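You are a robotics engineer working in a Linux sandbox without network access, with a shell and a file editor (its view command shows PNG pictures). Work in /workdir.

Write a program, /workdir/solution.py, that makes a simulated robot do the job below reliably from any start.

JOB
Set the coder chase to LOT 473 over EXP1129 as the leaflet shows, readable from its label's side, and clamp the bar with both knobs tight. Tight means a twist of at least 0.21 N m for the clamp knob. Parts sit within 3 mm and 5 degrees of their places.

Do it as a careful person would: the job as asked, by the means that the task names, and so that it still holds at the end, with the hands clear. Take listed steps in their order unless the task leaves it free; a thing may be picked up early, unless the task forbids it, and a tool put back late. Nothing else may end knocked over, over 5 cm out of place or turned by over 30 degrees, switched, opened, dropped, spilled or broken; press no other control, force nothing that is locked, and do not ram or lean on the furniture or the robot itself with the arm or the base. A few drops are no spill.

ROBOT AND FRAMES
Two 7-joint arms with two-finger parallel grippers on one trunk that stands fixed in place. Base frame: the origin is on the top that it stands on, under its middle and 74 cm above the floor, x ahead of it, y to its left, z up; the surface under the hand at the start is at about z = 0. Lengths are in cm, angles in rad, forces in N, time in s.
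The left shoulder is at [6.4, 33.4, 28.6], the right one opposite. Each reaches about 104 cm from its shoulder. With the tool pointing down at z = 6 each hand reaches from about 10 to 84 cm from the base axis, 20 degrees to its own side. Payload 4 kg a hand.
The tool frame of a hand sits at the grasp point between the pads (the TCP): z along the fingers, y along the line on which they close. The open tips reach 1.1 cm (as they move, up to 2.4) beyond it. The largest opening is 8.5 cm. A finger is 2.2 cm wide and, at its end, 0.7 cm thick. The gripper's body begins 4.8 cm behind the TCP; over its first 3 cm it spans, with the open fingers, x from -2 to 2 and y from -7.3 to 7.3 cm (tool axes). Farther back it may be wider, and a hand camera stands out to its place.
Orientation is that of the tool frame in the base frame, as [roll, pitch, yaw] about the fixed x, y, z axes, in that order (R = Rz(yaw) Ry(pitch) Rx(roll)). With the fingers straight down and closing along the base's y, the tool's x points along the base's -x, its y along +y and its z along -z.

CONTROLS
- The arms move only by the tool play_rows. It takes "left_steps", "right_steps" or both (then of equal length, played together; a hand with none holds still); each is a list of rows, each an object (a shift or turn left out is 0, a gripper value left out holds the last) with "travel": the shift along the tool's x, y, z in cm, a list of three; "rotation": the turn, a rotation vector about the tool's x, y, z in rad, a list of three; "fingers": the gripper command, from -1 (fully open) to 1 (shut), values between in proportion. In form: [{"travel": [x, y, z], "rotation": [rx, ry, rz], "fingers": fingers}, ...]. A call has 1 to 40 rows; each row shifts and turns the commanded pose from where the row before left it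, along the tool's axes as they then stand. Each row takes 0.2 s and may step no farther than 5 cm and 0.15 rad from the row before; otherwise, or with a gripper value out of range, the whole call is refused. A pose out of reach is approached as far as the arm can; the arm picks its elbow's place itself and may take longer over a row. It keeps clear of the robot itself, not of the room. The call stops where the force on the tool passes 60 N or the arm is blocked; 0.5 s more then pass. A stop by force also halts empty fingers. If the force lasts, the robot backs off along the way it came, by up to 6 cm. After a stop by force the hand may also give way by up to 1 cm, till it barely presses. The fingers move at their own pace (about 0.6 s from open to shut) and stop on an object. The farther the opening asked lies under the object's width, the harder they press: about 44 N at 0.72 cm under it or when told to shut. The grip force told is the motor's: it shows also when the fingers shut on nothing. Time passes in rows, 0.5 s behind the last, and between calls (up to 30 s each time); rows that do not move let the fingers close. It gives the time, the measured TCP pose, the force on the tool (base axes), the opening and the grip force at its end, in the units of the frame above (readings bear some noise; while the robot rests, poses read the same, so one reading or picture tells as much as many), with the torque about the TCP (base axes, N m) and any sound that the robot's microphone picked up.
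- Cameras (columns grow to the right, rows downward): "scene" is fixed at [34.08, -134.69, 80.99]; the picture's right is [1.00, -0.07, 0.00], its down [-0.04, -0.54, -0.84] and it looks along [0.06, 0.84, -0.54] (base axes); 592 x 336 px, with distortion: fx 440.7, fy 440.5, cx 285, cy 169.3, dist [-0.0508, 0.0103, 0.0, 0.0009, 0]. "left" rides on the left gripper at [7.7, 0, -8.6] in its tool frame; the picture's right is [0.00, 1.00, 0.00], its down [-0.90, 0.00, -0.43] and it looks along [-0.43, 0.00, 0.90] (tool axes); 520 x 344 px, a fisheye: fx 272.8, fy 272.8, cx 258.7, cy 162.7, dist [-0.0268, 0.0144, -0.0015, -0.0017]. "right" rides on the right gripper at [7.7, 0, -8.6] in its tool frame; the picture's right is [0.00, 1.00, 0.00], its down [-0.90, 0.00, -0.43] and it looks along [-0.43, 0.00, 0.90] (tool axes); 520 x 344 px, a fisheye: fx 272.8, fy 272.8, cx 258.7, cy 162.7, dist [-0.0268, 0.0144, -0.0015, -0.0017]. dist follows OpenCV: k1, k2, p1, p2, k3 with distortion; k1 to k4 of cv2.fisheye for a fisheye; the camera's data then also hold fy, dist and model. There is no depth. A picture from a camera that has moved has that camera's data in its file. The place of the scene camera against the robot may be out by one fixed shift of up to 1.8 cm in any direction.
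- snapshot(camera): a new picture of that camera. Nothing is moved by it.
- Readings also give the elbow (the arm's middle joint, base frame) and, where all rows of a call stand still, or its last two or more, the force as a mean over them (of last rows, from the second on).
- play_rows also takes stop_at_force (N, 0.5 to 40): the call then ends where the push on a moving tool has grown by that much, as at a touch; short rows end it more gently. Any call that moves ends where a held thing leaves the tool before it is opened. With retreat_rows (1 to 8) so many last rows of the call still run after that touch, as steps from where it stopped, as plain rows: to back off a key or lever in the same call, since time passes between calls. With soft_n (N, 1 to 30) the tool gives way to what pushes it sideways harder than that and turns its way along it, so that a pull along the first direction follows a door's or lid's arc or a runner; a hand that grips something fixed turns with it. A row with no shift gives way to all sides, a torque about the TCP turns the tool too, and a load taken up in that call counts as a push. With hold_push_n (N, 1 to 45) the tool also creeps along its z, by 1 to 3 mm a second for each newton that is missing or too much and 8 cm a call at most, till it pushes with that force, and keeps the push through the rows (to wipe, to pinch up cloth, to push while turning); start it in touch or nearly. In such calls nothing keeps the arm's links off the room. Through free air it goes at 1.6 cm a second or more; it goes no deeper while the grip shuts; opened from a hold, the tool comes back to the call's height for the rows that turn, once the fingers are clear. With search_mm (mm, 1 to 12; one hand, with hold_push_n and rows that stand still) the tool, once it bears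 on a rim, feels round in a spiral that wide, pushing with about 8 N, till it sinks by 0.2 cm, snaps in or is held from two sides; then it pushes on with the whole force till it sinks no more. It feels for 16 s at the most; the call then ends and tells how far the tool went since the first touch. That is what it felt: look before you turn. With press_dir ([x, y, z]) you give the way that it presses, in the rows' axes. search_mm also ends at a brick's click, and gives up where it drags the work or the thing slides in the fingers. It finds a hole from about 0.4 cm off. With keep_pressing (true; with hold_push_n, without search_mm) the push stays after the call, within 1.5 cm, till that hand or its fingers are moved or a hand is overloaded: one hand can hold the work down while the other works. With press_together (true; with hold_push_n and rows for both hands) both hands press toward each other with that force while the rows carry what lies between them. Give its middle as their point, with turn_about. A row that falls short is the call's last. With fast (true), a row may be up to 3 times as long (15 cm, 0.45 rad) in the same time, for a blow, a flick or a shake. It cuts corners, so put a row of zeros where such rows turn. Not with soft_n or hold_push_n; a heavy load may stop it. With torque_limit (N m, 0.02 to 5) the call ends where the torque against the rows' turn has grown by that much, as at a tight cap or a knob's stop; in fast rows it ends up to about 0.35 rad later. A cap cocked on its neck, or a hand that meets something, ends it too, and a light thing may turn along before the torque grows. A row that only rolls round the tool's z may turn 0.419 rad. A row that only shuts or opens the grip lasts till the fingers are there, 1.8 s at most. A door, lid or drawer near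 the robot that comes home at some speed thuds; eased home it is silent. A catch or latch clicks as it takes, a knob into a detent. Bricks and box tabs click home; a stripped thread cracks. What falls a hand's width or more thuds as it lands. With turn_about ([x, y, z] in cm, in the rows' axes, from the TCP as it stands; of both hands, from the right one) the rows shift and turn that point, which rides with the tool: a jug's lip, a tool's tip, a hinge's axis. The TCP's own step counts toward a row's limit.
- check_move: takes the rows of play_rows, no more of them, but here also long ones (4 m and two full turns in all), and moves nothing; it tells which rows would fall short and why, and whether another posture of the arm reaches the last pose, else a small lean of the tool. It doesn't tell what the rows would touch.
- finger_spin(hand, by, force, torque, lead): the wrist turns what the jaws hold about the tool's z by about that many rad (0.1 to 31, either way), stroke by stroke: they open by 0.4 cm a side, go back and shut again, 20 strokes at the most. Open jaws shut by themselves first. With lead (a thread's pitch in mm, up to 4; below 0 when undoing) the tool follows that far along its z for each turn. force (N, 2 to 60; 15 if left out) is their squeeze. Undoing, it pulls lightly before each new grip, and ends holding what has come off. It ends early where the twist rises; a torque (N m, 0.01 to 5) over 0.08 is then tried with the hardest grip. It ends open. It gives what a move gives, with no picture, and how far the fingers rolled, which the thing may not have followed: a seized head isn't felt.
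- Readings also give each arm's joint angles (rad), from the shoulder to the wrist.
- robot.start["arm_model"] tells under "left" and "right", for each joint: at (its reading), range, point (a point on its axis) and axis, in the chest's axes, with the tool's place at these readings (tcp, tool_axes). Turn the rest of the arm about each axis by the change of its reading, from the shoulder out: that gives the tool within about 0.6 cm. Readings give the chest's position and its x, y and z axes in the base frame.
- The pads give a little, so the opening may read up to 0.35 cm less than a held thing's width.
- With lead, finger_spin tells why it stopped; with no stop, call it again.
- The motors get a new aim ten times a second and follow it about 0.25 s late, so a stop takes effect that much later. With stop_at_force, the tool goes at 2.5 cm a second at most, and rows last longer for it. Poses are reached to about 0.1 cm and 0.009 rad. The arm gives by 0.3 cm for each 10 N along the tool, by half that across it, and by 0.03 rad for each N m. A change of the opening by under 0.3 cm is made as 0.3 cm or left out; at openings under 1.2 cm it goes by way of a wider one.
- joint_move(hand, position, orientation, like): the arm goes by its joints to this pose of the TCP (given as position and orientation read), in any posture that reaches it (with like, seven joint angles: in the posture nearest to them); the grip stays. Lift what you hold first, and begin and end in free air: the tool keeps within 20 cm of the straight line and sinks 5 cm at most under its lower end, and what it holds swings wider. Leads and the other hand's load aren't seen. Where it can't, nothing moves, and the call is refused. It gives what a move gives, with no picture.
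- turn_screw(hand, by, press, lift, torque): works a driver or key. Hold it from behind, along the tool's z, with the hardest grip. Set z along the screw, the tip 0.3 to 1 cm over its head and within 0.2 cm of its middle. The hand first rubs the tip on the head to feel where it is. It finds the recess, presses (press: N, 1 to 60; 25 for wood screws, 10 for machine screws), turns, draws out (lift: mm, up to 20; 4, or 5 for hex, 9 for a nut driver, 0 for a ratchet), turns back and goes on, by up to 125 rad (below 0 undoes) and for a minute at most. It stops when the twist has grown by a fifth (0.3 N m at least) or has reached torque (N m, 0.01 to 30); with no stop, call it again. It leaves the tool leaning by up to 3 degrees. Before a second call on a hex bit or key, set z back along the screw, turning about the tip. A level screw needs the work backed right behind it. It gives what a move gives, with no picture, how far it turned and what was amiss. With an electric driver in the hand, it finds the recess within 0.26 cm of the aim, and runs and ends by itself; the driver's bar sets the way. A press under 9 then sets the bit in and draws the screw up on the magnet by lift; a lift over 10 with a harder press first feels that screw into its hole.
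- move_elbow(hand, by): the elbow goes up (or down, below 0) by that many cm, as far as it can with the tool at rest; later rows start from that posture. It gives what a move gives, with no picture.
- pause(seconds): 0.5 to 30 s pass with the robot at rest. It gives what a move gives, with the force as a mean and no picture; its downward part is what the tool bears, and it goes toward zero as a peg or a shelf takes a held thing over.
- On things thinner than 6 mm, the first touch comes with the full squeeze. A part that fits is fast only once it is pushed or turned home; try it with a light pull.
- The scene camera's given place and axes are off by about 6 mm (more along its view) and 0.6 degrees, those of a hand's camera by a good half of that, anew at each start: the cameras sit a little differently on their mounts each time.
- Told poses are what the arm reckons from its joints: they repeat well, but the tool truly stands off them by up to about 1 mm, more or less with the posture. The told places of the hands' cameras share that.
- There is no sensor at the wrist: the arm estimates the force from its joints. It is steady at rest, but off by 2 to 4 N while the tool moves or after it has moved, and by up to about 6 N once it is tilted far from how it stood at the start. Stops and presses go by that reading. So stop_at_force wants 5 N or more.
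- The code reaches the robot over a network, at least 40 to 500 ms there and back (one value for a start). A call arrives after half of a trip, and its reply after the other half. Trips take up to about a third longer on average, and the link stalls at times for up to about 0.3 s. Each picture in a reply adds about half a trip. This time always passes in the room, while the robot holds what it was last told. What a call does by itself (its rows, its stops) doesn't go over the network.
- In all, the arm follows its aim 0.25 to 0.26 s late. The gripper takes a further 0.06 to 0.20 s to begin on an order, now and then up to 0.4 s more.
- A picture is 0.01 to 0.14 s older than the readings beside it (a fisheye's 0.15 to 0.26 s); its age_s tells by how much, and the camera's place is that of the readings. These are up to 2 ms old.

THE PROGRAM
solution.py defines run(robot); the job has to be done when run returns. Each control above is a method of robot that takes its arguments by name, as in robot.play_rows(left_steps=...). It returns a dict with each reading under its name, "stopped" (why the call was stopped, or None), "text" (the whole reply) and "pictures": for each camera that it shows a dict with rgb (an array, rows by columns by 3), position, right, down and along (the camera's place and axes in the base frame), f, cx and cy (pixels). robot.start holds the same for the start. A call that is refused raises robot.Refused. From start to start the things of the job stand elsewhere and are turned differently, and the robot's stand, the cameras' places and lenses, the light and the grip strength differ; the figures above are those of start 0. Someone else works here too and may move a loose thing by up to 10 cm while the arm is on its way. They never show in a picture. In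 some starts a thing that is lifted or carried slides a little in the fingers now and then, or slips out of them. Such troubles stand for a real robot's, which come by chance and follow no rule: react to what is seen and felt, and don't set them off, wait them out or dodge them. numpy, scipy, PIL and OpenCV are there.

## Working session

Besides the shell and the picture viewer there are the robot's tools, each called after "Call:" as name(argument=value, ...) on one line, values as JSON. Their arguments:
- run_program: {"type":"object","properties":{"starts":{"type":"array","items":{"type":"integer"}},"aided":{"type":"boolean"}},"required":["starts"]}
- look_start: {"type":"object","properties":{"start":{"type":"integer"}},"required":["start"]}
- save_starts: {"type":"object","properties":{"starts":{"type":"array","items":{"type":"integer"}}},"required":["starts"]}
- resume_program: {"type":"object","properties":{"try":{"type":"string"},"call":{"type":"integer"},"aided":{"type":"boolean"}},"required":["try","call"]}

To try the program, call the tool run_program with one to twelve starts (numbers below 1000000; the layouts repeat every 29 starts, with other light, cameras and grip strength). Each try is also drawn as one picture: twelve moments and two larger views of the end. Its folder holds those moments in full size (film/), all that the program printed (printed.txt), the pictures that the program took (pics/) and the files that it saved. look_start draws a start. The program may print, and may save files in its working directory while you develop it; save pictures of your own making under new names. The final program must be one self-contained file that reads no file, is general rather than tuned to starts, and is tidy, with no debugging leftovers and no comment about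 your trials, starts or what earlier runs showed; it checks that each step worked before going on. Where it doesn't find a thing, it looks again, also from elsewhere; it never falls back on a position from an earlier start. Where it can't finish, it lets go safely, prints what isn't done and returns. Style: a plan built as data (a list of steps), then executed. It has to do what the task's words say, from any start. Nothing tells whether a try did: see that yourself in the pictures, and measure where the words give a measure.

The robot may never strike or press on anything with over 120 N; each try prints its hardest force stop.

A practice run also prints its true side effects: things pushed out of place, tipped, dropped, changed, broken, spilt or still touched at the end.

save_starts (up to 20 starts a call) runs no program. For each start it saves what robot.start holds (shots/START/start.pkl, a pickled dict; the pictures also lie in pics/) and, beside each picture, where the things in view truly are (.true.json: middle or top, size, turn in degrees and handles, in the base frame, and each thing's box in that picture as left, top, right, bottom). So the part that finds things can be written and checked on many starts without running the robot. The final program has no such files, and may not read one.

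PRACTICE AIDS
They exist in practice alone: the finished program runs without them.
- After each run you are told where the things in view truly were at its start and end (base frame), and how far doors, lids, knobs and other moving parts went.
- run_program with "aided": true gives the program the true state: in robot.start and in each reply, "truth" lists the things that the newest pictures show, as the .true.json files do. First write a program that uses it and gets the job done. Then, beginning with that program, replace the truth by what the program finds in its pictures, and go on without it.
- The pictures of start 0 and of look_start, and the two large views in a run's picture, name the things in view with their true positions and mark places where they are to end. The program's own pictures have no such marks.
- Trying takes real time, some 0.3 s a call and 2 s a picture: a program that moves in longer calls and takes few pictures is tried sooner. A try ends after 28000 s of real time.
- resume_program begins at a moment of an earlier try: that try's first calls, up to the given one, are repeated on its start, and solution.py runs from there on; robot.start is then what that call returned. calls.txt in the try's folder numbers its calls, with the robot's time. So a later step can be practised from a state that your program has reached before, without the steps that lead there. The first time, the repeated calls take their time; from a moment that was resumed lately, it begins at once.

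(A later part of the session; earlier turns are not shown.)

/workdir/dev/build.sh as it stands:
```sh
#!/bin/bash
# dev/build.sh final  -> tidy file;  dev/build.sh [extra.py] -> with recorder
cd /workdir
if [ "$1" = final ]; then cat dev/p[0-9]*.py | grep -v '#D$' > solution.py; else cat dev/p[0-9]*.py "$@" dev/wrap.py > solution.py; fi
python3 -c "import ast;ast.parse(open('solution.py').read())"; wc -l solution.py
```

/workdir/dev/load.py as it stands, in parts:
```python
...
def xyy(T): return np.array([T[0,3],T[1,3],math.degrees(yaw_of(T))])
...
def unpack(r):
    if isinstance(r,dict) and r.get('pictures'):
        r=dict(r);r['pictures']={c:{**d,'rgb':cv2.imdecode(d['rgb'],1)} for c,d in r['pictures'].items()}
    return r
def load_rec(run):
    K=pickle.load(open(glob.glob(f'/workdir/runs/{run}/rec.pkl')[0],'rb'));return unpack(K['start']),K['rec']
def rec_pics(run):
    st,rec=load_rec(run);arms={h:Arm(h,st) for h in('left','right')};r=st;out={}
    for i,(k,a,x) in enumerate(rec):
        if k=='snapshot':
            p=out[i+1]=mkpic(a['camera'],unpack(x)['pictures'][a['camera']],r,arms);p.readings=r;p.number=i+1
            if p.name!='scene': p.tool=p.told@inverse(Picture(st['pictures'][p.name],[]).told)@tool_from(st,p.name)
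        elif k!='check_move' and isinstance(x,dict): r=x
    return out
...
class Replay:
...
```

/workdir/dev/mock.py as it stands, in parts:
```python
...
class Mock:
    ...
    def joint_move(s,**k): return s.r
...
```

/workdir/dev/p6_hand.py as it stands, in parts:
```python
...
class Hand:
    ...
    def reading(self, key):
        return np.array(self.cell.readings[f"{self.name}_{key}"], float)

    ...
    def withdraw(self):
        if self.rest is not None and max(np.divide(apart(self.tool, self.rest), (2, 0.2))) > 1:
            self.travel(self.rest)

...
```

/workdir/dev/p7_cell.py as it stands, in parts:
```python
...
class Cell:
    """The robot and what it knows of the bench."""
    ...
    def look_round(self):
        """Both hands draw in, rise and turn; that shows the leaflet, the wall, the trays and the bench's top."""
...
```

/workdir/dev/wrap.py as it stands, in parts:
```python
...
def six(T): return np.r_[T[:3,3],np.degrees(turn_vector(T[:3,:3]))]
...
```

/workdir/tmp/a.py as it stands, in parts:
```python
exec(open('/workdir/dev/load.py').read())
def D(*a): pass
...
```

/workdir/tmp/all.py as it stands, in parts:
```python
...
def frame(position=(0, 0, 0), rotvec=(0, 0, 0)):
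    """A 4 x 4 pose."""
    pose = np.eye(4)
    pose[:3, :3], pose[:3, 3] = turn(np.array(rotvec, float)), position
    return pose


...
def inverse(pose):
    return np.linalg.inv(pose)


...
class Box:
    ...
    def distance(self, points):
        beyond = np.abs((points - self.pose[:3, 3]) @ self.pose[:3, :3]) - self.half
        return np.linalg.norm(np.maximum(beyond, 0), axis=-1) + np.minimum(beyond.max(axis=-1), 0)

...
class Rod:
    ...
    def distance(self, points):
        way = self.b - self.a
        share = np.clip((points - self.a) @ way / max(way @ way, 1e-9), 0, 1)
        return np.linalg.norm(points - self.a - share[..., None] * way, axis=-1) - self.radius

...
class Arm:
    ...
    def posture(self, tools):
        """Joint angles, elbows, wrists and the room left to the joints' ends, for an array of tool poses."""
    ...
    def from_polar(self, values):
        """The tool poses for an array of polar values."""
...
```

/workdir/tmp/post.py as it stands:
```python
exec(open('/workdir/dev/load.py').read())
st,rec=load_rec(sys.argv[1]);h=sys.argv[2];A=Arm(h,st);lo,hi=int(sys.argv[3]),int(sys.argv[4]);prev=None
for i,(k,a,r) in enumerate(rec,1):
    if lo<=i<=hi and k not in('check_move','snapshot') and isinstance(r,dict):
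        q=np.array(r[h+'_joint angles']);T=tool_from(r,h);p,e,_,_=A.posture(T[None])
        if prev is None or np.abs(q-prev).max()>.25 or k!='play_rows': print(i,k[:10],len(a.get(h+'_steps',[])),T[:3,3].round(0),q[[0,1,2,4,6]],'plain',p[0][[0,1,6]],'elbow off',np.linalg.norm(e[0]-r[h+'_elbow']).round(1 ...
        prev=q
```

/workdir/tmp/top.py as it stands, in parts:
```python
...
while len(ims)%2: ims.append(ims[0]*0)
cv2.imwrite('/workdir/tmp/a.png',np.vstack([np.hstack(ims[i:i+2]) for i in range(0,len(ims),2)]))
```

Call:
run_program(starts=[42,45,47,59])

```text
start 42: the program ran to its end; ended at 1609 s after 870 calls; force stops 0; side effects: none; picture: runs/020_start42/film.png
truly, at the start (base frame, cm): coder chase middle [28.3, -24.6, 3.4], turned -46.0 degrees; letter l type block middle [22.4, -43.1, 1.9], turned -119.0 degrees; letter o type block middle [25.4, -7.7, 1.9], turned 87.0 degrees; letter t type block middle [25.9, -54.2, 1.9], turned 91.0 degrees; four type block middle [13.2, 3.0, 1.9], turned 15.0 degrees; seven type block middle [54.3, -36.0, 1.9], turned 65.0 degrees; three type block middle [4.9, -22.1, 1.9], turned -151.0 degrees; letter e type block middle [34.6, -41.5, 1.9], turned -13.0 degrees; letter x type block middle [-0.9, -25.0, 1.9], turned -106.0 degrees; letter p type block middle [54.4, -28.2, 1.9], turned -21.0 degrees; one type block middle [20.2, -4.5, 1.9], turned 34.0 degrees; one type block middle [27.3, -38.0, 1.9], turned 41.0 degrees; two type block middle [17.4, -33.9, 1.9], turned 174.0 degrees; nine type block middle [47.2, -21.3, 1.9], turned 24.0 degrees; clamp bar middle [37.1, -20.1, 0.5], turned -42.0 degrees; clamp knob middle [10.0, -24.7, 1.0], turned 93.0 degrees
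truly, at the end (base frame, cm): coder chase middle [28.3, -24.6, 3.4], turned -46.0 degrees; letter l type block middle [25.5, -17.9, 2.3], turned -46.0 degrees; letter o type block middle [27.0, -19.6, 2.3], turned -46.0 degrees; letter t type block middle [28.6, -21.2, 2.3], turned -46.0 degrees; four type block middle [31.7, -24.4, 2.3], turned -46.0 degrees; seven type block middle [33.3, -26.1, 2.3], turned -46.0 degrees; three type block middle [34.8, -27.6, 2.3], turned -46.0 degrees; letter e type block middle [21.7, -21.6, 2.3], turned -46.0 degrees; letter x type block middle [23.3, -23.1, 2.3], turned -46.0 degrees; letter p type block middle [24.8, -24.8, 2.3], turned -46.0 degrees; one type block middle [28.0, -28.0, 2.3], turned -46.0 degrees; one type block middle [26.5, -26.4, 2.3], turned -46.0 degrees; two type block middle [29.6, -29.6, 2.3], turned -46.0 degrees; nine type block middle [31.2, -31.2, 2.3], turned -47.0 degrees; clamp bar middle [28.4, -24.6, 4.7], turned -46.0 degrees; clamp knob middle [21.2, -17.3, 6.1], turned 78.0 degrees
put a knob on the left stud: the knob has to be taken in another way
The chase is set and clamped.

start 45: the program ran to its end; ended at 1170 s after 768 calls; force stops 0; side effects: pressed on coder bench with the arm or base; picture: runs/020_start45/film.png
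truly, at the start (base frame, cm): coder chase middle [30.0, 27.9, 3.4], turned -135.0 degrees; letter l type block middle [22.6, 37.7, 1.9], turned 136.0 degrees; letter o type block middle [24.7, 50.3, 1.9], turned 61.0 degrees; letter t type block middle [1.2, 12.6, 1.9], turned -162.0 degrees; four type block middle [59.9, 33.1, 1.9], turned -61.0 degrees; seven type block middle [11.3, -8.2, 1.9], turned 119.0 degrees; three type block middle [55.9, 59.4, 1.9], turned -8.0 degrees; letter e type block middle [33.1, 7.5, 1.9], turned 165.0 degrees; letter x type block middle [30.2, 43.8, 1.9], turned -69.0 degrees; letter p type block middle [31.7, -2.7, 1.9], turned -80.0 degrees; one type block middle [43.5, 62.1, 1.9], turned 128.0 degrees; one type block middle [33.2, 18.1, 1.9], turned -103.0 degrees; two type block middle [46.2, 30.8, 1.9], turned 43.0 degrees; nine type block middle [5.6, 24.6, 1.9], turned -148.0 degrees; clamp bar middle [47.5, 23.7, 0.5], turned -141.0 degrees; clamp knob middle [63.4, 39.8, 1.0], turned 136.0 degrees
truly, at the end (base frame, cm): coder chase middle [30.0, 27.9, 3.4], turned -135.0 degrees; letter l type block middle [43.6, 53.5, 1.4], turned 50.0 degrees; letter o type block middle [24.7, 50.3, 1.9], turned 61.0 degrees; letter t type block middle [1.2, 12.6, 1.9], turned -162.0 degrees; four type block middle [59.9, 33.1, 1.9], turned -61.0 degrees; seven type block middle [11.3, -8.2, 1.9], turned 119.0 degrees; three type block middle [55.9, 59.4, 1.9], turned -8.0 degrees; letter e type block middle [33.1, 7.5, 1.9], turned 165.0 degrees; letter x type block middle [30.2, 43.8, 1.9], turned -69.0 degrees; letter p type block middle [31.7, -2.7, 1.9], turned -80.0 degrees; one type block middle [43.5, 62.1, 1.9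], turned 128.0 degrees; one type block middle [33.2, 18.1, 1.9], turned -103.0 degrees; two type block middle [46.2, 30.8, 1.9], turned 43.0 degrees; nine type block middle [5.6, 24.6, 1.9], turned -148.0 degrees; clamp bar middle [47.5, 23.7, 0.5], turned -141.0 degrees; clamp knob middle [63.4, 39.8, 1.0], turned 136.0 degrees
set L in line 1: the type L was not gripped
set L in line 1: the type L is not where it was
set L in line 1: the type L is not in sight
set L in line 1: the type L is not in sight
set L in line 1: the type L is not in sight
set L in line 1: the type L is not in sight
set L in line 1: the type L is not in sight
set L in line 1: the type L is not in sight
Not done: set L in line 1; set O in line 1; set T in line 1; set 4 in line 1; set 7 in line 1; set 3 in line 1; set E in line 2; set X in line 2; set P in line 2; set 1 in line 2; set 1 in line 2; set 2 in line 2; set 9 in line 2; lay the bar over the studs; put a knob on the left stud; put a knob on the right stud; tighten the left knob; tighten the right knob; clear the hands

start 47: the program ran to its end; ended at 160 s after 81 calls; force stops 0; side effects: none; picture: runs/020_start47/film.png
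truly, at the start (base frame, cm): coder chase middle [26.9, 33.0, 3.4], turned 51.0 degrees; letter l type block middle [-3.5, 22.6, 1.9], turned 162.0 degrees; letter o type block middle [38.6, 64.6, 1.9], turned -80.0 degrees; letter t type block middle [2.3, 14.9, 1.9], turned 101.0 degrees; four type block middle [57.3, 55.3, 1.9], turned 144.0 degrees; seven type block middle [21.4, -0.5, 1.9], turned -110.0 degrees; three type block middle [44.9, 19.8, 1.9], turned -61.0 degrees; letter e type block middle [22.8, 5.1, 1.9], turned 123.0 degrees; letter x type block middle [53.1, 23.6, 1.9], turned -146.0 degrees; letter p type block middle [32.9, 22.2, 1.9], turned -39.0 degrees; one type block middle [20.5, 51.0, 1.9], turned -25.0 degrees; one type block middle [35.1, 27.1, 1.9], turned -145.0 degrees; two type block middle [65.9, 40.0, 1.9], turned -28.0 degrees; nine type block middle [12.9, 22.0, 1.9], turned 41.0 degrees; clamp bar middle [38.8, 20.9, 0.5], turned -132.0 degrees; clamp knob middle [51.5, 32.8, 1.0], turned -50.0 degrees
truly, at the end (base frame, cm): coder chase middle [26.9, 33.0, 3.4], turned 51.0 degrees; letter l type block middle [-2.2, 31.7, 1.9], turned 161.0 degrees; letter o type block middle [38.6, 64.6, 1.9], turned -80.0 degrees; letter t type block middle [2.3, 14.9, 1.9], turned 101.0 degrees; four type block middle [57.3, 55.3, 1.9], turned 144.0 degrees; seven type block middle [21.4, -0.5, 1.9], turned -110.0 degrees; three type block middle [44.9, 19.8, 1.9], turned -61.0 degrees; letter e type block middle [22.8, 5.1, 1.9], turned 123.0 degrees; letter x type block middle [53.1, 23.6, 1.9], turned -146.0 degrees; letter p type block middle [32.9, 22.2, 1.9], turned -39.0 degrees; one type block middle [20.5, 51.0,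 1.9], turned -25.0 degrees; one type block middle [35.1, 27.1, 1.9], turned -145.0 degrees; two type block middle [65.9, 40.0, 1.9], turned -28.0 degrees; nine type block middle [12.9, 22.0, 1.9], turned 41.0 degrees; clamp bar middle [38.8, 20.9, 0.5], turned -132.0 degrees; clamp knob middle [51.5, 32.8, 1.0], turned -50.0 degrees
set L in line 1: the type L was not gripped
set L in line 1: the type L is not where it was
set L in line 1: no hand has room to take the type L
set L in line 1: no hand has room to take the type L
set L in line 1: no hand has room to take the type L
set L in line 1: no hand has room to take the type L
set L in line 1: no hand has room to take the type L
set L in line 1: no hand has room to take the type L
Not done: set L in line 1; set O in line 1; set T in line 1; set 4 in line 1; set 7 in line 1; set 3 in line 1; set E in line 2; set X in line 2; set P in line 2; set 1 in line 2; set 1 in line 2; set 2 in line 2; set 9 in line 2; lay the bar over the studs; put a knob on the left stud; put a knob on the right stud; tighten the left knob; tighten the right knob; clear the hands

start 59: the program ran to its end; ended at 1079 s after 643 calls; force stops 0; side effects: none; picture: runs/020_start59/film.png
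truly, at the start (base frame, cm): coder chase middle [21.5, 1.0, 3.4], turned -90.0 degrees; letter l type block middle [36.4, -12.1, 1.9], turned -36.0 degrees; letter o type block middle [7.7, 6.2, 1.9], turned -155.0 degrees; letter t type block middle [19.5, -37.6, 1.9], turned -172.0 degrees; four type block middle [31.8, 23.7, 1.9], turned 1.0 degrees; seven type block middle [9.5, -15.7, 1.9], turned -140.0 degrees; three type block middle [40.4, 26.8, 1.9], turned -175.0 degrees; letter e type block middle [10.5, -25.1, 1.9], turned 154.0 degrees; letter x type block middle [0.5, 17.4, 1.9], turned -37.0 degrees; letter p type block middle [35.0, -32.9, 1.9], turned 152.0 degrees; one type block middle [32.7, 37.0, 1.9], turned -81.0 degrees; one type block middle [29.2, -35.5, 1.9], turned 51.0 degrees; two type block middle [8.3, 22.2, 1.9], turned -65.0 degrees; nine type block middle [1.3, -24.5, 1.9], turned 96.0 degrees; clamp bar middle [34.6, 6.9, 0.5], turned -83.0 degrees; clamp knob middle [11.5, -6.6, 1.0], turned -76.0 degrees
truly, at the end (base frame, cm): coder chase middle [21.5, 1.0, 3.4], turned -90.0 degrees; letter l type block middle [24.1, 7.8, 2.3], turned -90.0 degrees; letter o type block middle [24.1, 5.5, 2.3], turned -90.0 degrees; letter t type block middle [24.1, 3.3, 2.3], turned -90.0 degrees; four type block middle [38.1, 21.0, 1.4], turned -59.0 degrees; seven type block middle [9.5, -15.7, 1.9], turned -140.0 degrees; three type block middle [40.4, 26.8, 1.9], turned -175.0 degrees; letter e type block middle [10.5, -25.1, 1.9], turned 154.0 degrees; letter x type block middle [0.5, 17.4, 1.9], turned -37.0 degrees; letter p type block middle [35.0, -32.9, 1.9], turned 152.0 degrees; one type block middle [32.7, 37.0, 1.9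], turned -81.0 degrees; one type block middle [29.2, -35.5, 1.9], turned 51.0 degrees; nine type block middle [1.3, -24.5, 1.9], turned 96.0 degrees; clamp bar middle [34.6, 6.9, 0.5], turned -83.0 degrees; clamp knob middle [11.5, -6.6, 1.0], turned -76.0 degrees; clamp knob middle [37.2, -20.0, 1.0], turned 87.0 degrees
set O in line 1: the type O has to be taken in another way
set 4 in line 1: the type 4 was not gripped
set 4 in line 1: the type 4 is not where it was
set 4 in line 1: the type 4 is not where it was
set 4 in line 1: the type 4 is not where it was
set 4 in line 1: the type 4 is not in sight
set 4 in line 1: the type 4 is not in sight
set 4 in line 1: the type 4 is not where it was
set 4 in line 1: the type 4 is not in sight
Not done: set 4 in line 1; set 7 in line 1; set 3 in line 1; set E in line 2; set X in line 2; set P in line 2; set 1 in line 2; set 1 in line 2; set 2 in line 2; set 9 in line 2; lay the bar over the studs; put a knob on the left stud; put a knob on the right stud; tighten the left knob; tighten the right knob; clear the hands
```

```bash
cd /workdir; dev/lg 020_start45 170 | grep -v posture | sed -n '/^===== 1 /,$p' | head -24; echo; grep -v "^new\|posture" runs/020_start59/log.txt | sed -n '/^===== 4 /,$p' | head -20 | cut -c1-170; echo; grep -v "^new\|posture" runs/020_start47/log.txt | sed -n '/^===== 1 /,$p' | head -24| cut -c1-170; grep -n "stopped\|SOUND" runs/020_start45/log.txt | head
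```

```text
===== 1 set L in line 1 130.8 call 59
mount right [-0.122,0.227,0.068,-0.132,0.659,-0.613] [29.98,28.105,2.786,0.116,0.084,-134.029] 0.903
take right the type L [-0.279,-0.041,0,0,0,0.566] [22.512,37.822,3.8,136.948] 0.969 4.8 [-1.343,0,1.054,170.862,0,56.622]
feel [0.003,-0.054,0.057,-0.235,-0.057,-0.037] [-1.2,0.7,0.1]
gripped 2.79 38.7
held [-0.058,-0.054,0.051,0,0,0]
load [0,0,0,0,0,0]
feel [0.231,-0.016,-0.235,-0.142,0.115,-0.239] [-1.4,-2.4,2.9]
mount left [0.345,0.073,-0.492,-0.263,0.294,-0.315] [29.956,27.987,2.805,-0.021,0.143,-135.173] 0.909
take left the type L [0.005,0.096,0,0,0,-0.763] [34.904,52.005,3.8,89.237] 0.986 4.8 [0.25,0,1.199,0,180.0,0]
feel [0.014,-0.102,0.089,0.091,-0.229,0.108] [-1.7,-1.0,1.1]
gripped 0 31.6
TROUBLE the type L was not gripped
forget the type L [34.904,52.005,3.8,89.237]
forget the type L [34.904,52.005,3.8,89.237]
TROUBLE the type L is not where it was
TROUBLE the type L is not in sight
TROUBLE the type L is not in sight
forget the type 4 [17.73,62.017,3.8,173.584]
forget the type 4 [57.96,94.695,3.8,-172.948]
TROUBLE the type L is not in sight
forget the type 4 [66.211,31.498,3.8,-5.256]
# 488 play_rows {} stopped in row 13 (right hand): the arm was blocked (upper arm on something outside) 756.4
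# 490 play_rows {} stopped in row 2 (right hand): the arm was blocked (upper arm on something outside) 757.4

===== 4 set 4 in line 1 257.4 call 160
# 163 move_elbow {'hand': 'right', 'by': 15}  263.6
# 164 snap right
take right the type 4 [0.181, 0.47, 0.0, 0.0, 0.0, -0.21] [31.803, 23.817, 3.8, 0.35] 0.95 4.8 [0.25, 0.0, 1.199, 180.0, 0.0, 0.0]
feel [-0.003, -0.021, -0.021, 0.32, -0.115, -0.05] [0.2, -0.1, 1.8]
gripped 0.0 21.7
# 169 snap right
  fit type 4 0.0
TROUBLE the type 4 was not gripped
# 176 move_elbow {'hand': 'right', 'by': 15}  276.9
# 177 snap right
forget the type 4 [31.803, 23.817, 3.8, 0.35]
forget the type 4 [31.803, 23.817, 3.8, 0.35]
TROUBLE the type 4 is not where it was
# 181 snap right
# 184 snap right
# 187 snap right
# 190 snap right
# 193 move_elbow {'hand': 'right', 'by': 15}  304.0
# 194 snap right

===== 1 set L in line 1 84.1 call 38
# 43 snap right
# 48 snap right
# 51 snap right
# 56 snap right
mount right [0.115, -0.167, -0.256, -0.116, -0.157, 0.281] [27.035, 33.048, 2.679, -0.102, -0.112, 50.39] 0.903
# 59 move_elbow {'hand': 'right', 'by': 15}  130.0
# 60 snap right
take right the type L [-0.184, -0.103, 0.0, 0.0, 0.0, -0.474] [-3.319, 22.729, 3.8, 161.836] 0.979 4.8 [0.25, 0.0, 1.199, 180.0, 0.0, 0.0]
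feel [-0.015, 0.04, 0.019, -0.091, -0.115, -0.082] [-0.2, 0.4, 0.5]
gripped 0.0 20.9
# 65 snap right
  fit type L 0.0
TROUBLE the type L was not gripped
# 72 snap right
forget the type L [-3.319, 22.729, 3.8, 161.836]
forget the type L [-3.319, 22.729, 3.8, 161.836]
TROUBLE the type L is not where it was
TROUBLE no hand has room to take the type L
TROUBLE no hand has room to take the type L
TROUBLE no hand has room to take the type L
TROUBLE no hand has room to take the type L
TROUBLE no hand has room to take the type L
TROUBLE no hand has room to take the type L
361:# 488 play_rows {} stopped in row 13 (right hand): the arm was blocked (upper arm on something outside) 756.4
362:# 490 play_rows {} stopped in row 2 (right hand): the arm was blocked (upper arm on something outside) 757.4
363:# 492 play_rows {} stopped in row 2 (right hand): the arm was blocked (upper arm on something outside) 758.4
364:# 494 play_rows {} stopped in row 2 (right hand): the arm was blocked (upper arm on something outside) 760.2
365:# 496 play_rows {} stopped in row 2 (right hand): the arm was blocked (upper arm on something outside) 762.0
366:# 498 play_rows {} stopped in row 2 (right hand): the arm was blocked (upper arm on something outside) 763.1
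367:# 500 play_rows {} stopped in row 2 (right hand): the arm was blocked (upper arm on something outside) 764.1
368:# 502 play_rows {} stopped in row 2 (right hand): the arm was blocked (upper arm on something outside) 765.8
369:# 504 play_rows {} stopped in row 2 (right hand): the arm was blocked (upper arm on something outside) 766.9
370:# 506 play_rows {} stopped in row 2 (right hand): the arm was blocked (upper arm on something outside) 767.9
```

```bash
cd /workdir; cat > tmp/v.py <<'E'
exec(open('/workdir/dev/load.py').read())
# tmp/v.py run:n,n,n ...
ims=[]
for a in sys.argv[1:]:
    r,ns=a.split(':');st,rec=load_rec(r)
    for n in map(int,ns.split(',')):
        while rec[n-1][0]!='snapshot': n+=1
        im=cv2.resize(list(unpack(rec[n-1][2])['pictures'].values())[0]['rgb'][...,::-1].copy(),(416,275),interpolation=cv2.INTER_AREA);cv2.putText(im,f'{r[-2:]}:{n}',(4,14),0,.5,(0,255,255),1);ims.append(im)
while len(ims)%3: ims.append(ims[0]*0)
cv2.imwrite('/workdir/tmp/a.png',np.vstack([np.hstack(ims[i:i+3]) for i in range(0,len(ims),3)]))
E
grep -B6 -A4 -m1 "not gripped" runs/020_start45/log.txt | grep snap; python3 tmp/v.py 020_start59:164,169,177 020_start47:60,65,72 020_start45:108,113,118
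```

```text
# 111 snap left
# 116 snap left
# 124 snap left
```

View /workdir/tmp/a.png

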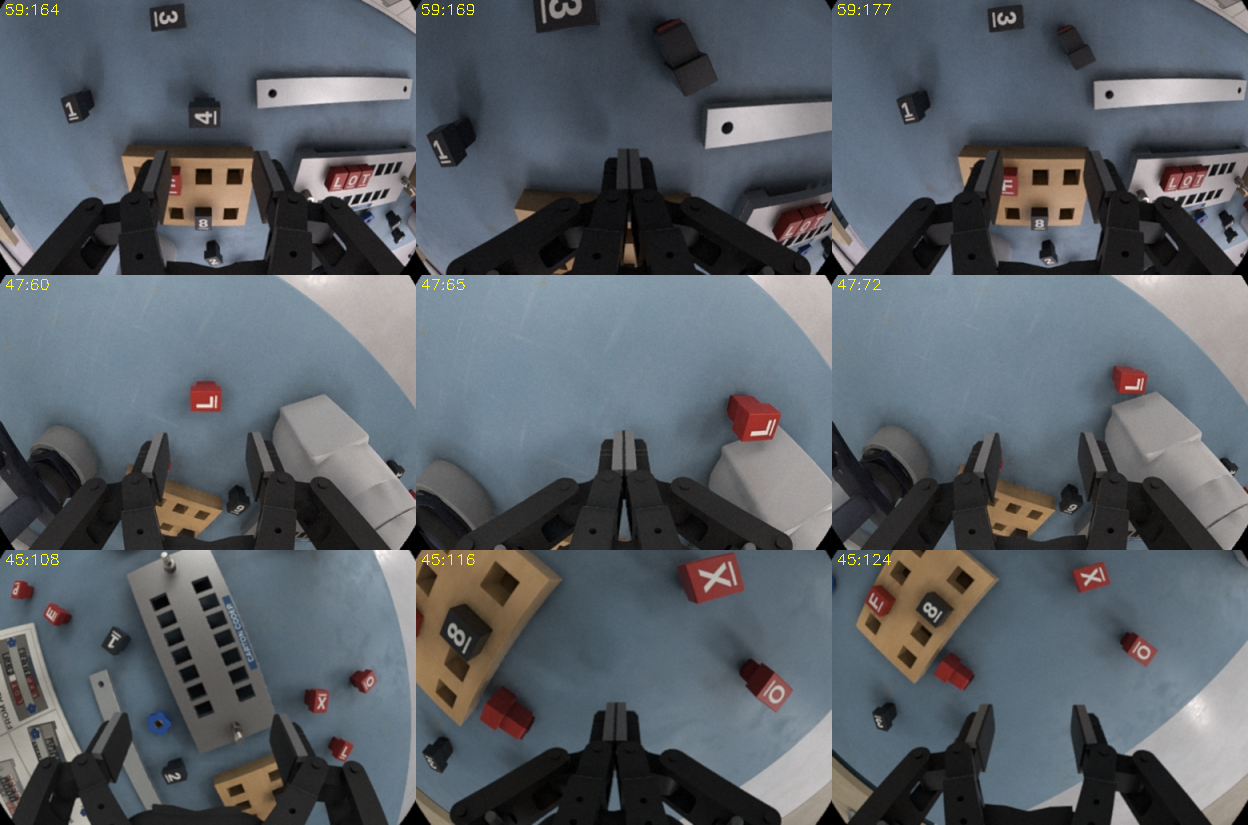

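```bash
cd /workdir; python3 tmp/post.py 020_start45 right 470 492 | cut -c1-150; sed -n '371,376p' runs/020_start45/log.txt | cut -c1-200; cat > tmp/a.py <<'E'
exec(open('/workdir/dev/load.py').read())
def D(*a): pass
R=Replay('020_start45');c=Cell(R)
c.look_round();print(xyy(c.leaflet),xyy(c.fixtures[-1].pose@frame((0,-25,0))),xyy(inverse(c.leaflet)@c.fixtures[-1].pose@frame((0,-25,0))))
st,rec=load_rec('020_start45');r=rec[487][2];e=np.array(r['right_elbow']);print(e,c.fixtures[-1].distance(e),c.fixtures[-1].distance(c.hands[1].arm.shoulder),r['right_joint angles'])
print(r['text'][:600])
E
python3 tmp/a.py; python3 tmp/v.py 020_start45:1,10,14,18,22,26
```

```text
471 play_rows 5 [17. 31. 20.] [ 0.98  0.94 -0.24 -0.52  1.78] plain [1.08 0.93 1.86] elbow off 4.0 
474 play_rows 13 [ 9. 22. 20.] [ 1.01  0.45 -0.38 -1.02  1.58] plain [1.3  0.42 1.78] elbow off 5.7 
475 move_elbow 0 [ 9. 22. 20.] [ 1.01  0.45 -0.38 -1.02  1.58] plain [1.3  0.42 1.77] elbow off 5.8 []
478 play_rows 5 [17. 24. 20.] [ 0.89  0.65 -0.25 -0.72  1.75] plain [1.05 0.64 1.86] elbow off 4.6 
481 play_rows 5 [ 9. 18. 20.] [ 0.88  0.39 -0.49 -1.17  1.77] plain [1.26 0.35 1.94] elbow off 6.6 
482 move_elbow 0 [ 9. 18. 20.] [ 1.09  0.36 -0.21 -1.31  1.89] plain [1.26 0.35 1.94] elbow off 3.0 []
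485 play_rows 4 [ 4. 21. 20.] [ 1.46  0.37 -0.22 -1.31  1.28] plain [1.63 0.36 0.89] elbow off 3.2 
488 play_rows 16 [33.  3. 33.] [ 0.09  0.43 -1.23 -2.64  2.69] plain [ 0.93  0.2  -0.01] elbow off 13.9 
# 508 play_rows {} stopped in row 2 (right hand): the arm was blocked (upper arm on something outside) 768.8
# 510 play_rows {} stopped in row 2 (right hand): the arm was blocked (upper arm on something outside) 769.8
# 512 play_rows {} stopped in row 2 (right hand): the arm was blocked (upper arm on something outside) 771.7
# 514 play_rows {} stopped in row 2 (right hand): the arm was blocked (upper arm on something outside) 772.8
# 516 play_rows {} stopped in row 2 (right hand): the arm was blocked (upper arm on something outside) 774.5
# 518 play_rows {} stopped in row 2 (right hand): the arm was blocked (upper arm on something outside) 776.4
[  50.36   15.39 -136.06] [  64.95    0.25 -135.88] [-0.   21.03  0.18]
[ 23.11 -32.39  67.  ] 5.700048109965643 17.1806947763409 [0.094, 0.431, -1.232, 1.573, -2.641, -1.253, 2.69]
time: 756.4
left_position: [20.88, 71.3, 38.54]
left_orientation: [-3.138, 0.007, 1.203]
left_contact_force: [1.0, 1.4, -1.1]
left_moment: [-0.18, 0.25, 0.1]
left_gripper_width: 4.83
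left_gripper_force: 0.1
left_joint angles: [-0.942, 0.237, 0.347, 1.344, -0.075, 1.581, 0.079]
left_elbow: [11.49, 41.5, 69.4]
right_position: [32.96, 2.97, 32.56]
right_orientation: [3.137, -0.197, 0.925]
right_contact_force: [-1.5, 0.9, -0.1]
right_moment: [-0.28, -0.08, 0.09]
right_gripper_width: 4.81
right_gripper_force: 0.1
right_joint angles: [0.094, 0.431, -1.232, 1.573, -2.641, -1.253, 2.69]
right_elbow: [
```

View /workdir/tmp/a.png

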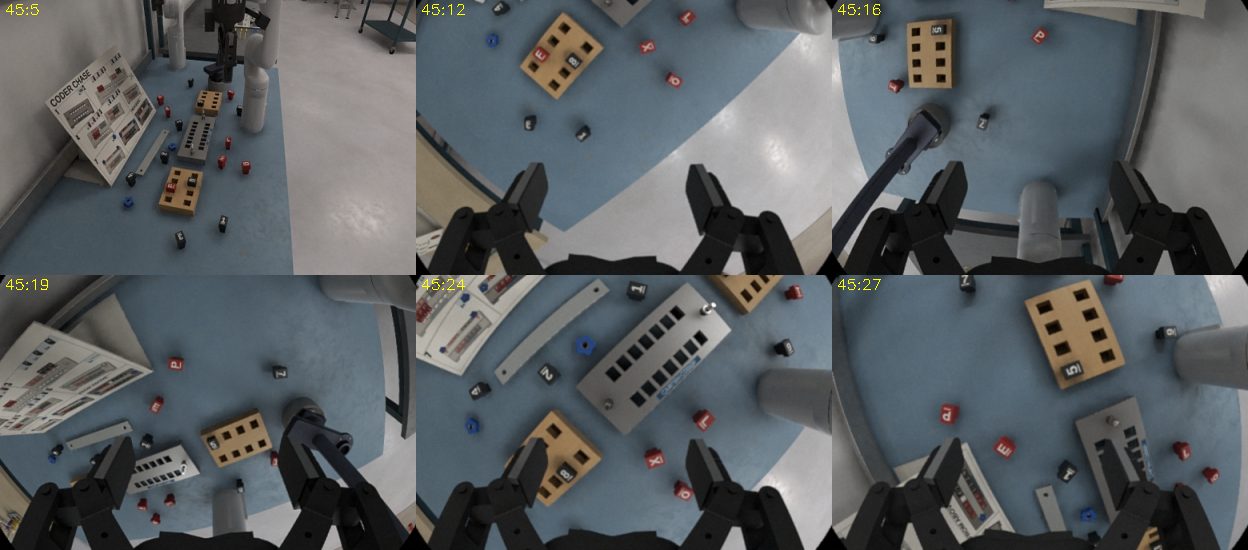

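```bash
cd /workdir; grep -l joint_move dev/ex*.py; grep -h -B1 -A0 "joint_move" runs/0{19,20}*/log.txt | grep -v "^--" | head -8 | cut -c1-140; cat > dev/x.py <<'E'
def test(cell):
    cell.look_round()
    h=cell.hands[1];r=cell.robot
    def jm(T,tag):
        q=h.arm.posture(T[None])[0][0];t=cell.readings['time']
        try:
            cell.readings=x=r.joint_move(hand=h.name,position=T[:3,3].tolist(),orientation=Rotation.from_matrix(T[:3,:3]).as_euler('xyz').tolist(),like=q.tolist())
            print(tag,round(x['time']-t,1),np.round(six(inverse(T)@h.tool),2),np.round(h.reading('joint angles')-q,2),x['stopped'],[l for l in x['text'].split('\n') if not l.startswith(('left','right','chest','time'))])
        except r.Refused as e: print(tag,'REF',e)
    cell.hands[0].withdraw()
    P=lambda *v: h.arm.from_polar(np.array([v],float))[0]
    jm(P(1.0,41,41,0,0,0),'a');jm(P(1.1,41,41,0,0,0),'small');jm(P(1.5,41,41,1,0,0),'mid');jm(P(1.2,55,25,-1,0,0),'mid2')
    jm(P(1.2,30,22,-1,0,0.3),'near');jm(P(1.2,30,22,-1,0.3,-0.4),'near2');jm(P(1.2,30,22,2.5,-0.3,-0.4),'near3');jm(P(1.0,41,41,0,0,0),'a')
    jm(P(0.2,41,41,0,0,0),'wall')
def run(robot):
    test(Cell(robot))
E
dev/build.sh dev/x.py
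```

```text
dev/ex2.py
# 22 move_elbow {'hand': 'right', 'by': 15}  50.2
# 23 joint_move {'hand': 'right'}  52.9
# 133 move_elbow {'hand': 'right', 'by': 15}  225.8
# 134 joint_move {'hand': 'right'}  228.3
# 228 move_elbow {'hand': 'right', 'by': 15}  378.0
# 229 joint_move {'hand': 'right'}  380.7
# 22 move_elbow {'hand': 'left', 'by': 15}  50.5
# 23 joint_move {'hand': 'left'}  53.3
1965 solution.py
```

```bash
cd /workdir; sed -i "/'wall')/d" dev/x.py; dev/build.sh dev/x.py; grep -B3 -A6 joint_move dev/ex2.py | head -40
```

```text
1964 solution.py
    go('right',[25,-5,20],D(0));go('right',[60,-50,20],D(0));go('right',[25,-5,20],D(0));go('right',[60,-50,20],D(0))
    for like in ([0,.5,0,1.7,0,.9,0],[0.3,.5,0.8,1.7,0,.9,0]):
        t=time.time()
        S['r']=robot.joint_move(hand='right',position=[45,-35,22],orientation=Rot.from_matrix(D(30)).as_euler('xyz').tolist(),like=like)
        print('jm',S['r']['time'],round(time.time()-t,1),S['r']['right_position'],S['r']['right_joint angles'],S['r']['stopped'])
    go('right',[25,-5,20],D(0));go('right',[60,-50,20],D(0))
    print(S['r']['text'])
```

Call:
run_program(starts=[45])

```text
start 45: the program ran to its end; ended at 88 s after 30 calls; force stops 0; side effects: none; picture: runs/021_start45/film.png
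truly, at the start (base frame, cm): coder chase middle [30.0, 27.9, 3.4], turned -135.0 degrees; letter l type block middle [22.6, 37.7, 1.9], turned 136.0 degrees; letter o type block middle [24.7, 50.3, 1.9], turned 61.0 degrees; letter t type block middle [1.2, 12.6, 1.9], turned -162.0 degrees; four type block middle [59.9, 33.1, 1.9], turned -61.0 degrees; seven type block middle [11.3, -8.2, 1.9], turned 119.0 degrees; three type block middle [55.9, 59.4, 1.9], turned -8.0 degrees; letter e type block middle [33.1, 7.5, 1.9], turned 165.0 degrees; letter x type block middle [30.2, 43.8, 1.9], turned -69.0 degrees; letter p type block middle [31.7, -2.7, 1.9], turned -80.0 degrees; one type block middle [43.5, 62.1, 1.9], turned 128.0 degrees; one type block middle [33.2, 18.1, 1.9], turned -103.0 degrees; two type block middle [46.2, 30.8, 1.9], turned 43.0 degrees; nine type block middle [5.6, 24.6, 1.9], turned -148.0 degrees; clamp bar middle [47.5, 23.7, 0.5], turned -141.0 degrees; clamp knob middle [63.4, 39.8, 1.0], turned 136.0 degrees
truly, at the end (base frame, cm): coder chase middle [30.0, 27.9, 3.4], turned -135.0 degrees; letter l type block middle [22.6, 37.7, 1.9], turned 136.0 degrees; letter o type block middle [24.7, 50.3, 1.9], turned 61.0 degrees; letter t type block middle [1.2, 12.6, 1.9], turned -162.0 degrees; four type block middle [59.9, 33.1, 1.9], turned -61.0 degrees; seven type block middle [11.3, -8.2, 1.9], turned 119.0 degrees; three type block middle [55.9, 59.4, 1.9], turned -8.0 degrees; letter e type block middle [33.1, 7.5, 1.9], turned 165.0 degrees; letter x type block middle [30.2, 43.8, 1.9], turned -69.0 degrees; letter p type block middle [31.7, -2.7, 1.9], turned -80.0 degrees; one type block middle [43.5, 62.1, 1.9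], turned 128.0 degrees; one type block middle [33.2, 18.1, 1.9], turned -103.0 degrees; two type block middle [46.2, 30.8, 1.9], turned 43.0 degrees; nine type block middle [5.6, 24.6, 1.9], turned -148.0 degrees; clamp bar middle [47.5, 23.7, 0.5], turned -141.0 degrees; clamp knob middle [63.4, 39.8, 1.0], turned 136.0 degrees
a 6.8 [-0.01 -0.03  0.03 -0.21  0.11  0.  ] [-0.03 -0.   -0.04  0.    0.01 -0.   -0.01] None []
small 1.1 [-0.   -0.01 -0.04 -0.21  0.   -0.06] [-0.01  0.   -0.01 -0.    0.    0.    0.  ] None []
mid 3.6 [ 0.02 -0.    0.01  0.09  0.    0.11] [-0.04  0.   -0.05 -0.    0.01  0.   -0.01] None []
mid2 6.6 [ 0.01 -0.02 -0.02 -0.21 -0.11 -0.11] [-0.    0.    0.   -0.01 -0.    0.01  0.01] None []
near 3.0 [-0.03  0.03 -0.02 -0.01  0.04 -0.08] [-0.04  0.   -0.04 -0.    0.01  0.   -0.  ] None []
near2 2.6 [ 0.04 -0.04  0.05 -0.19 -0.24  0.06] [-0.07  0.01 -0.07 -0.01  0.02  0.   -0.01] None []
near3 8.5 [ 0.06  0.03  0.03 -0.15  0.17  0.  ] [-0.11  0.   -0.11 -0.    0.02  0.01 -0.02] None []
a 6.7 [ 0.04  0.04 -0.02 -0.21 -0.17 -0.23] [ 0.01  0.    0.01 -0.01  0.    0.    0.01] None []
```

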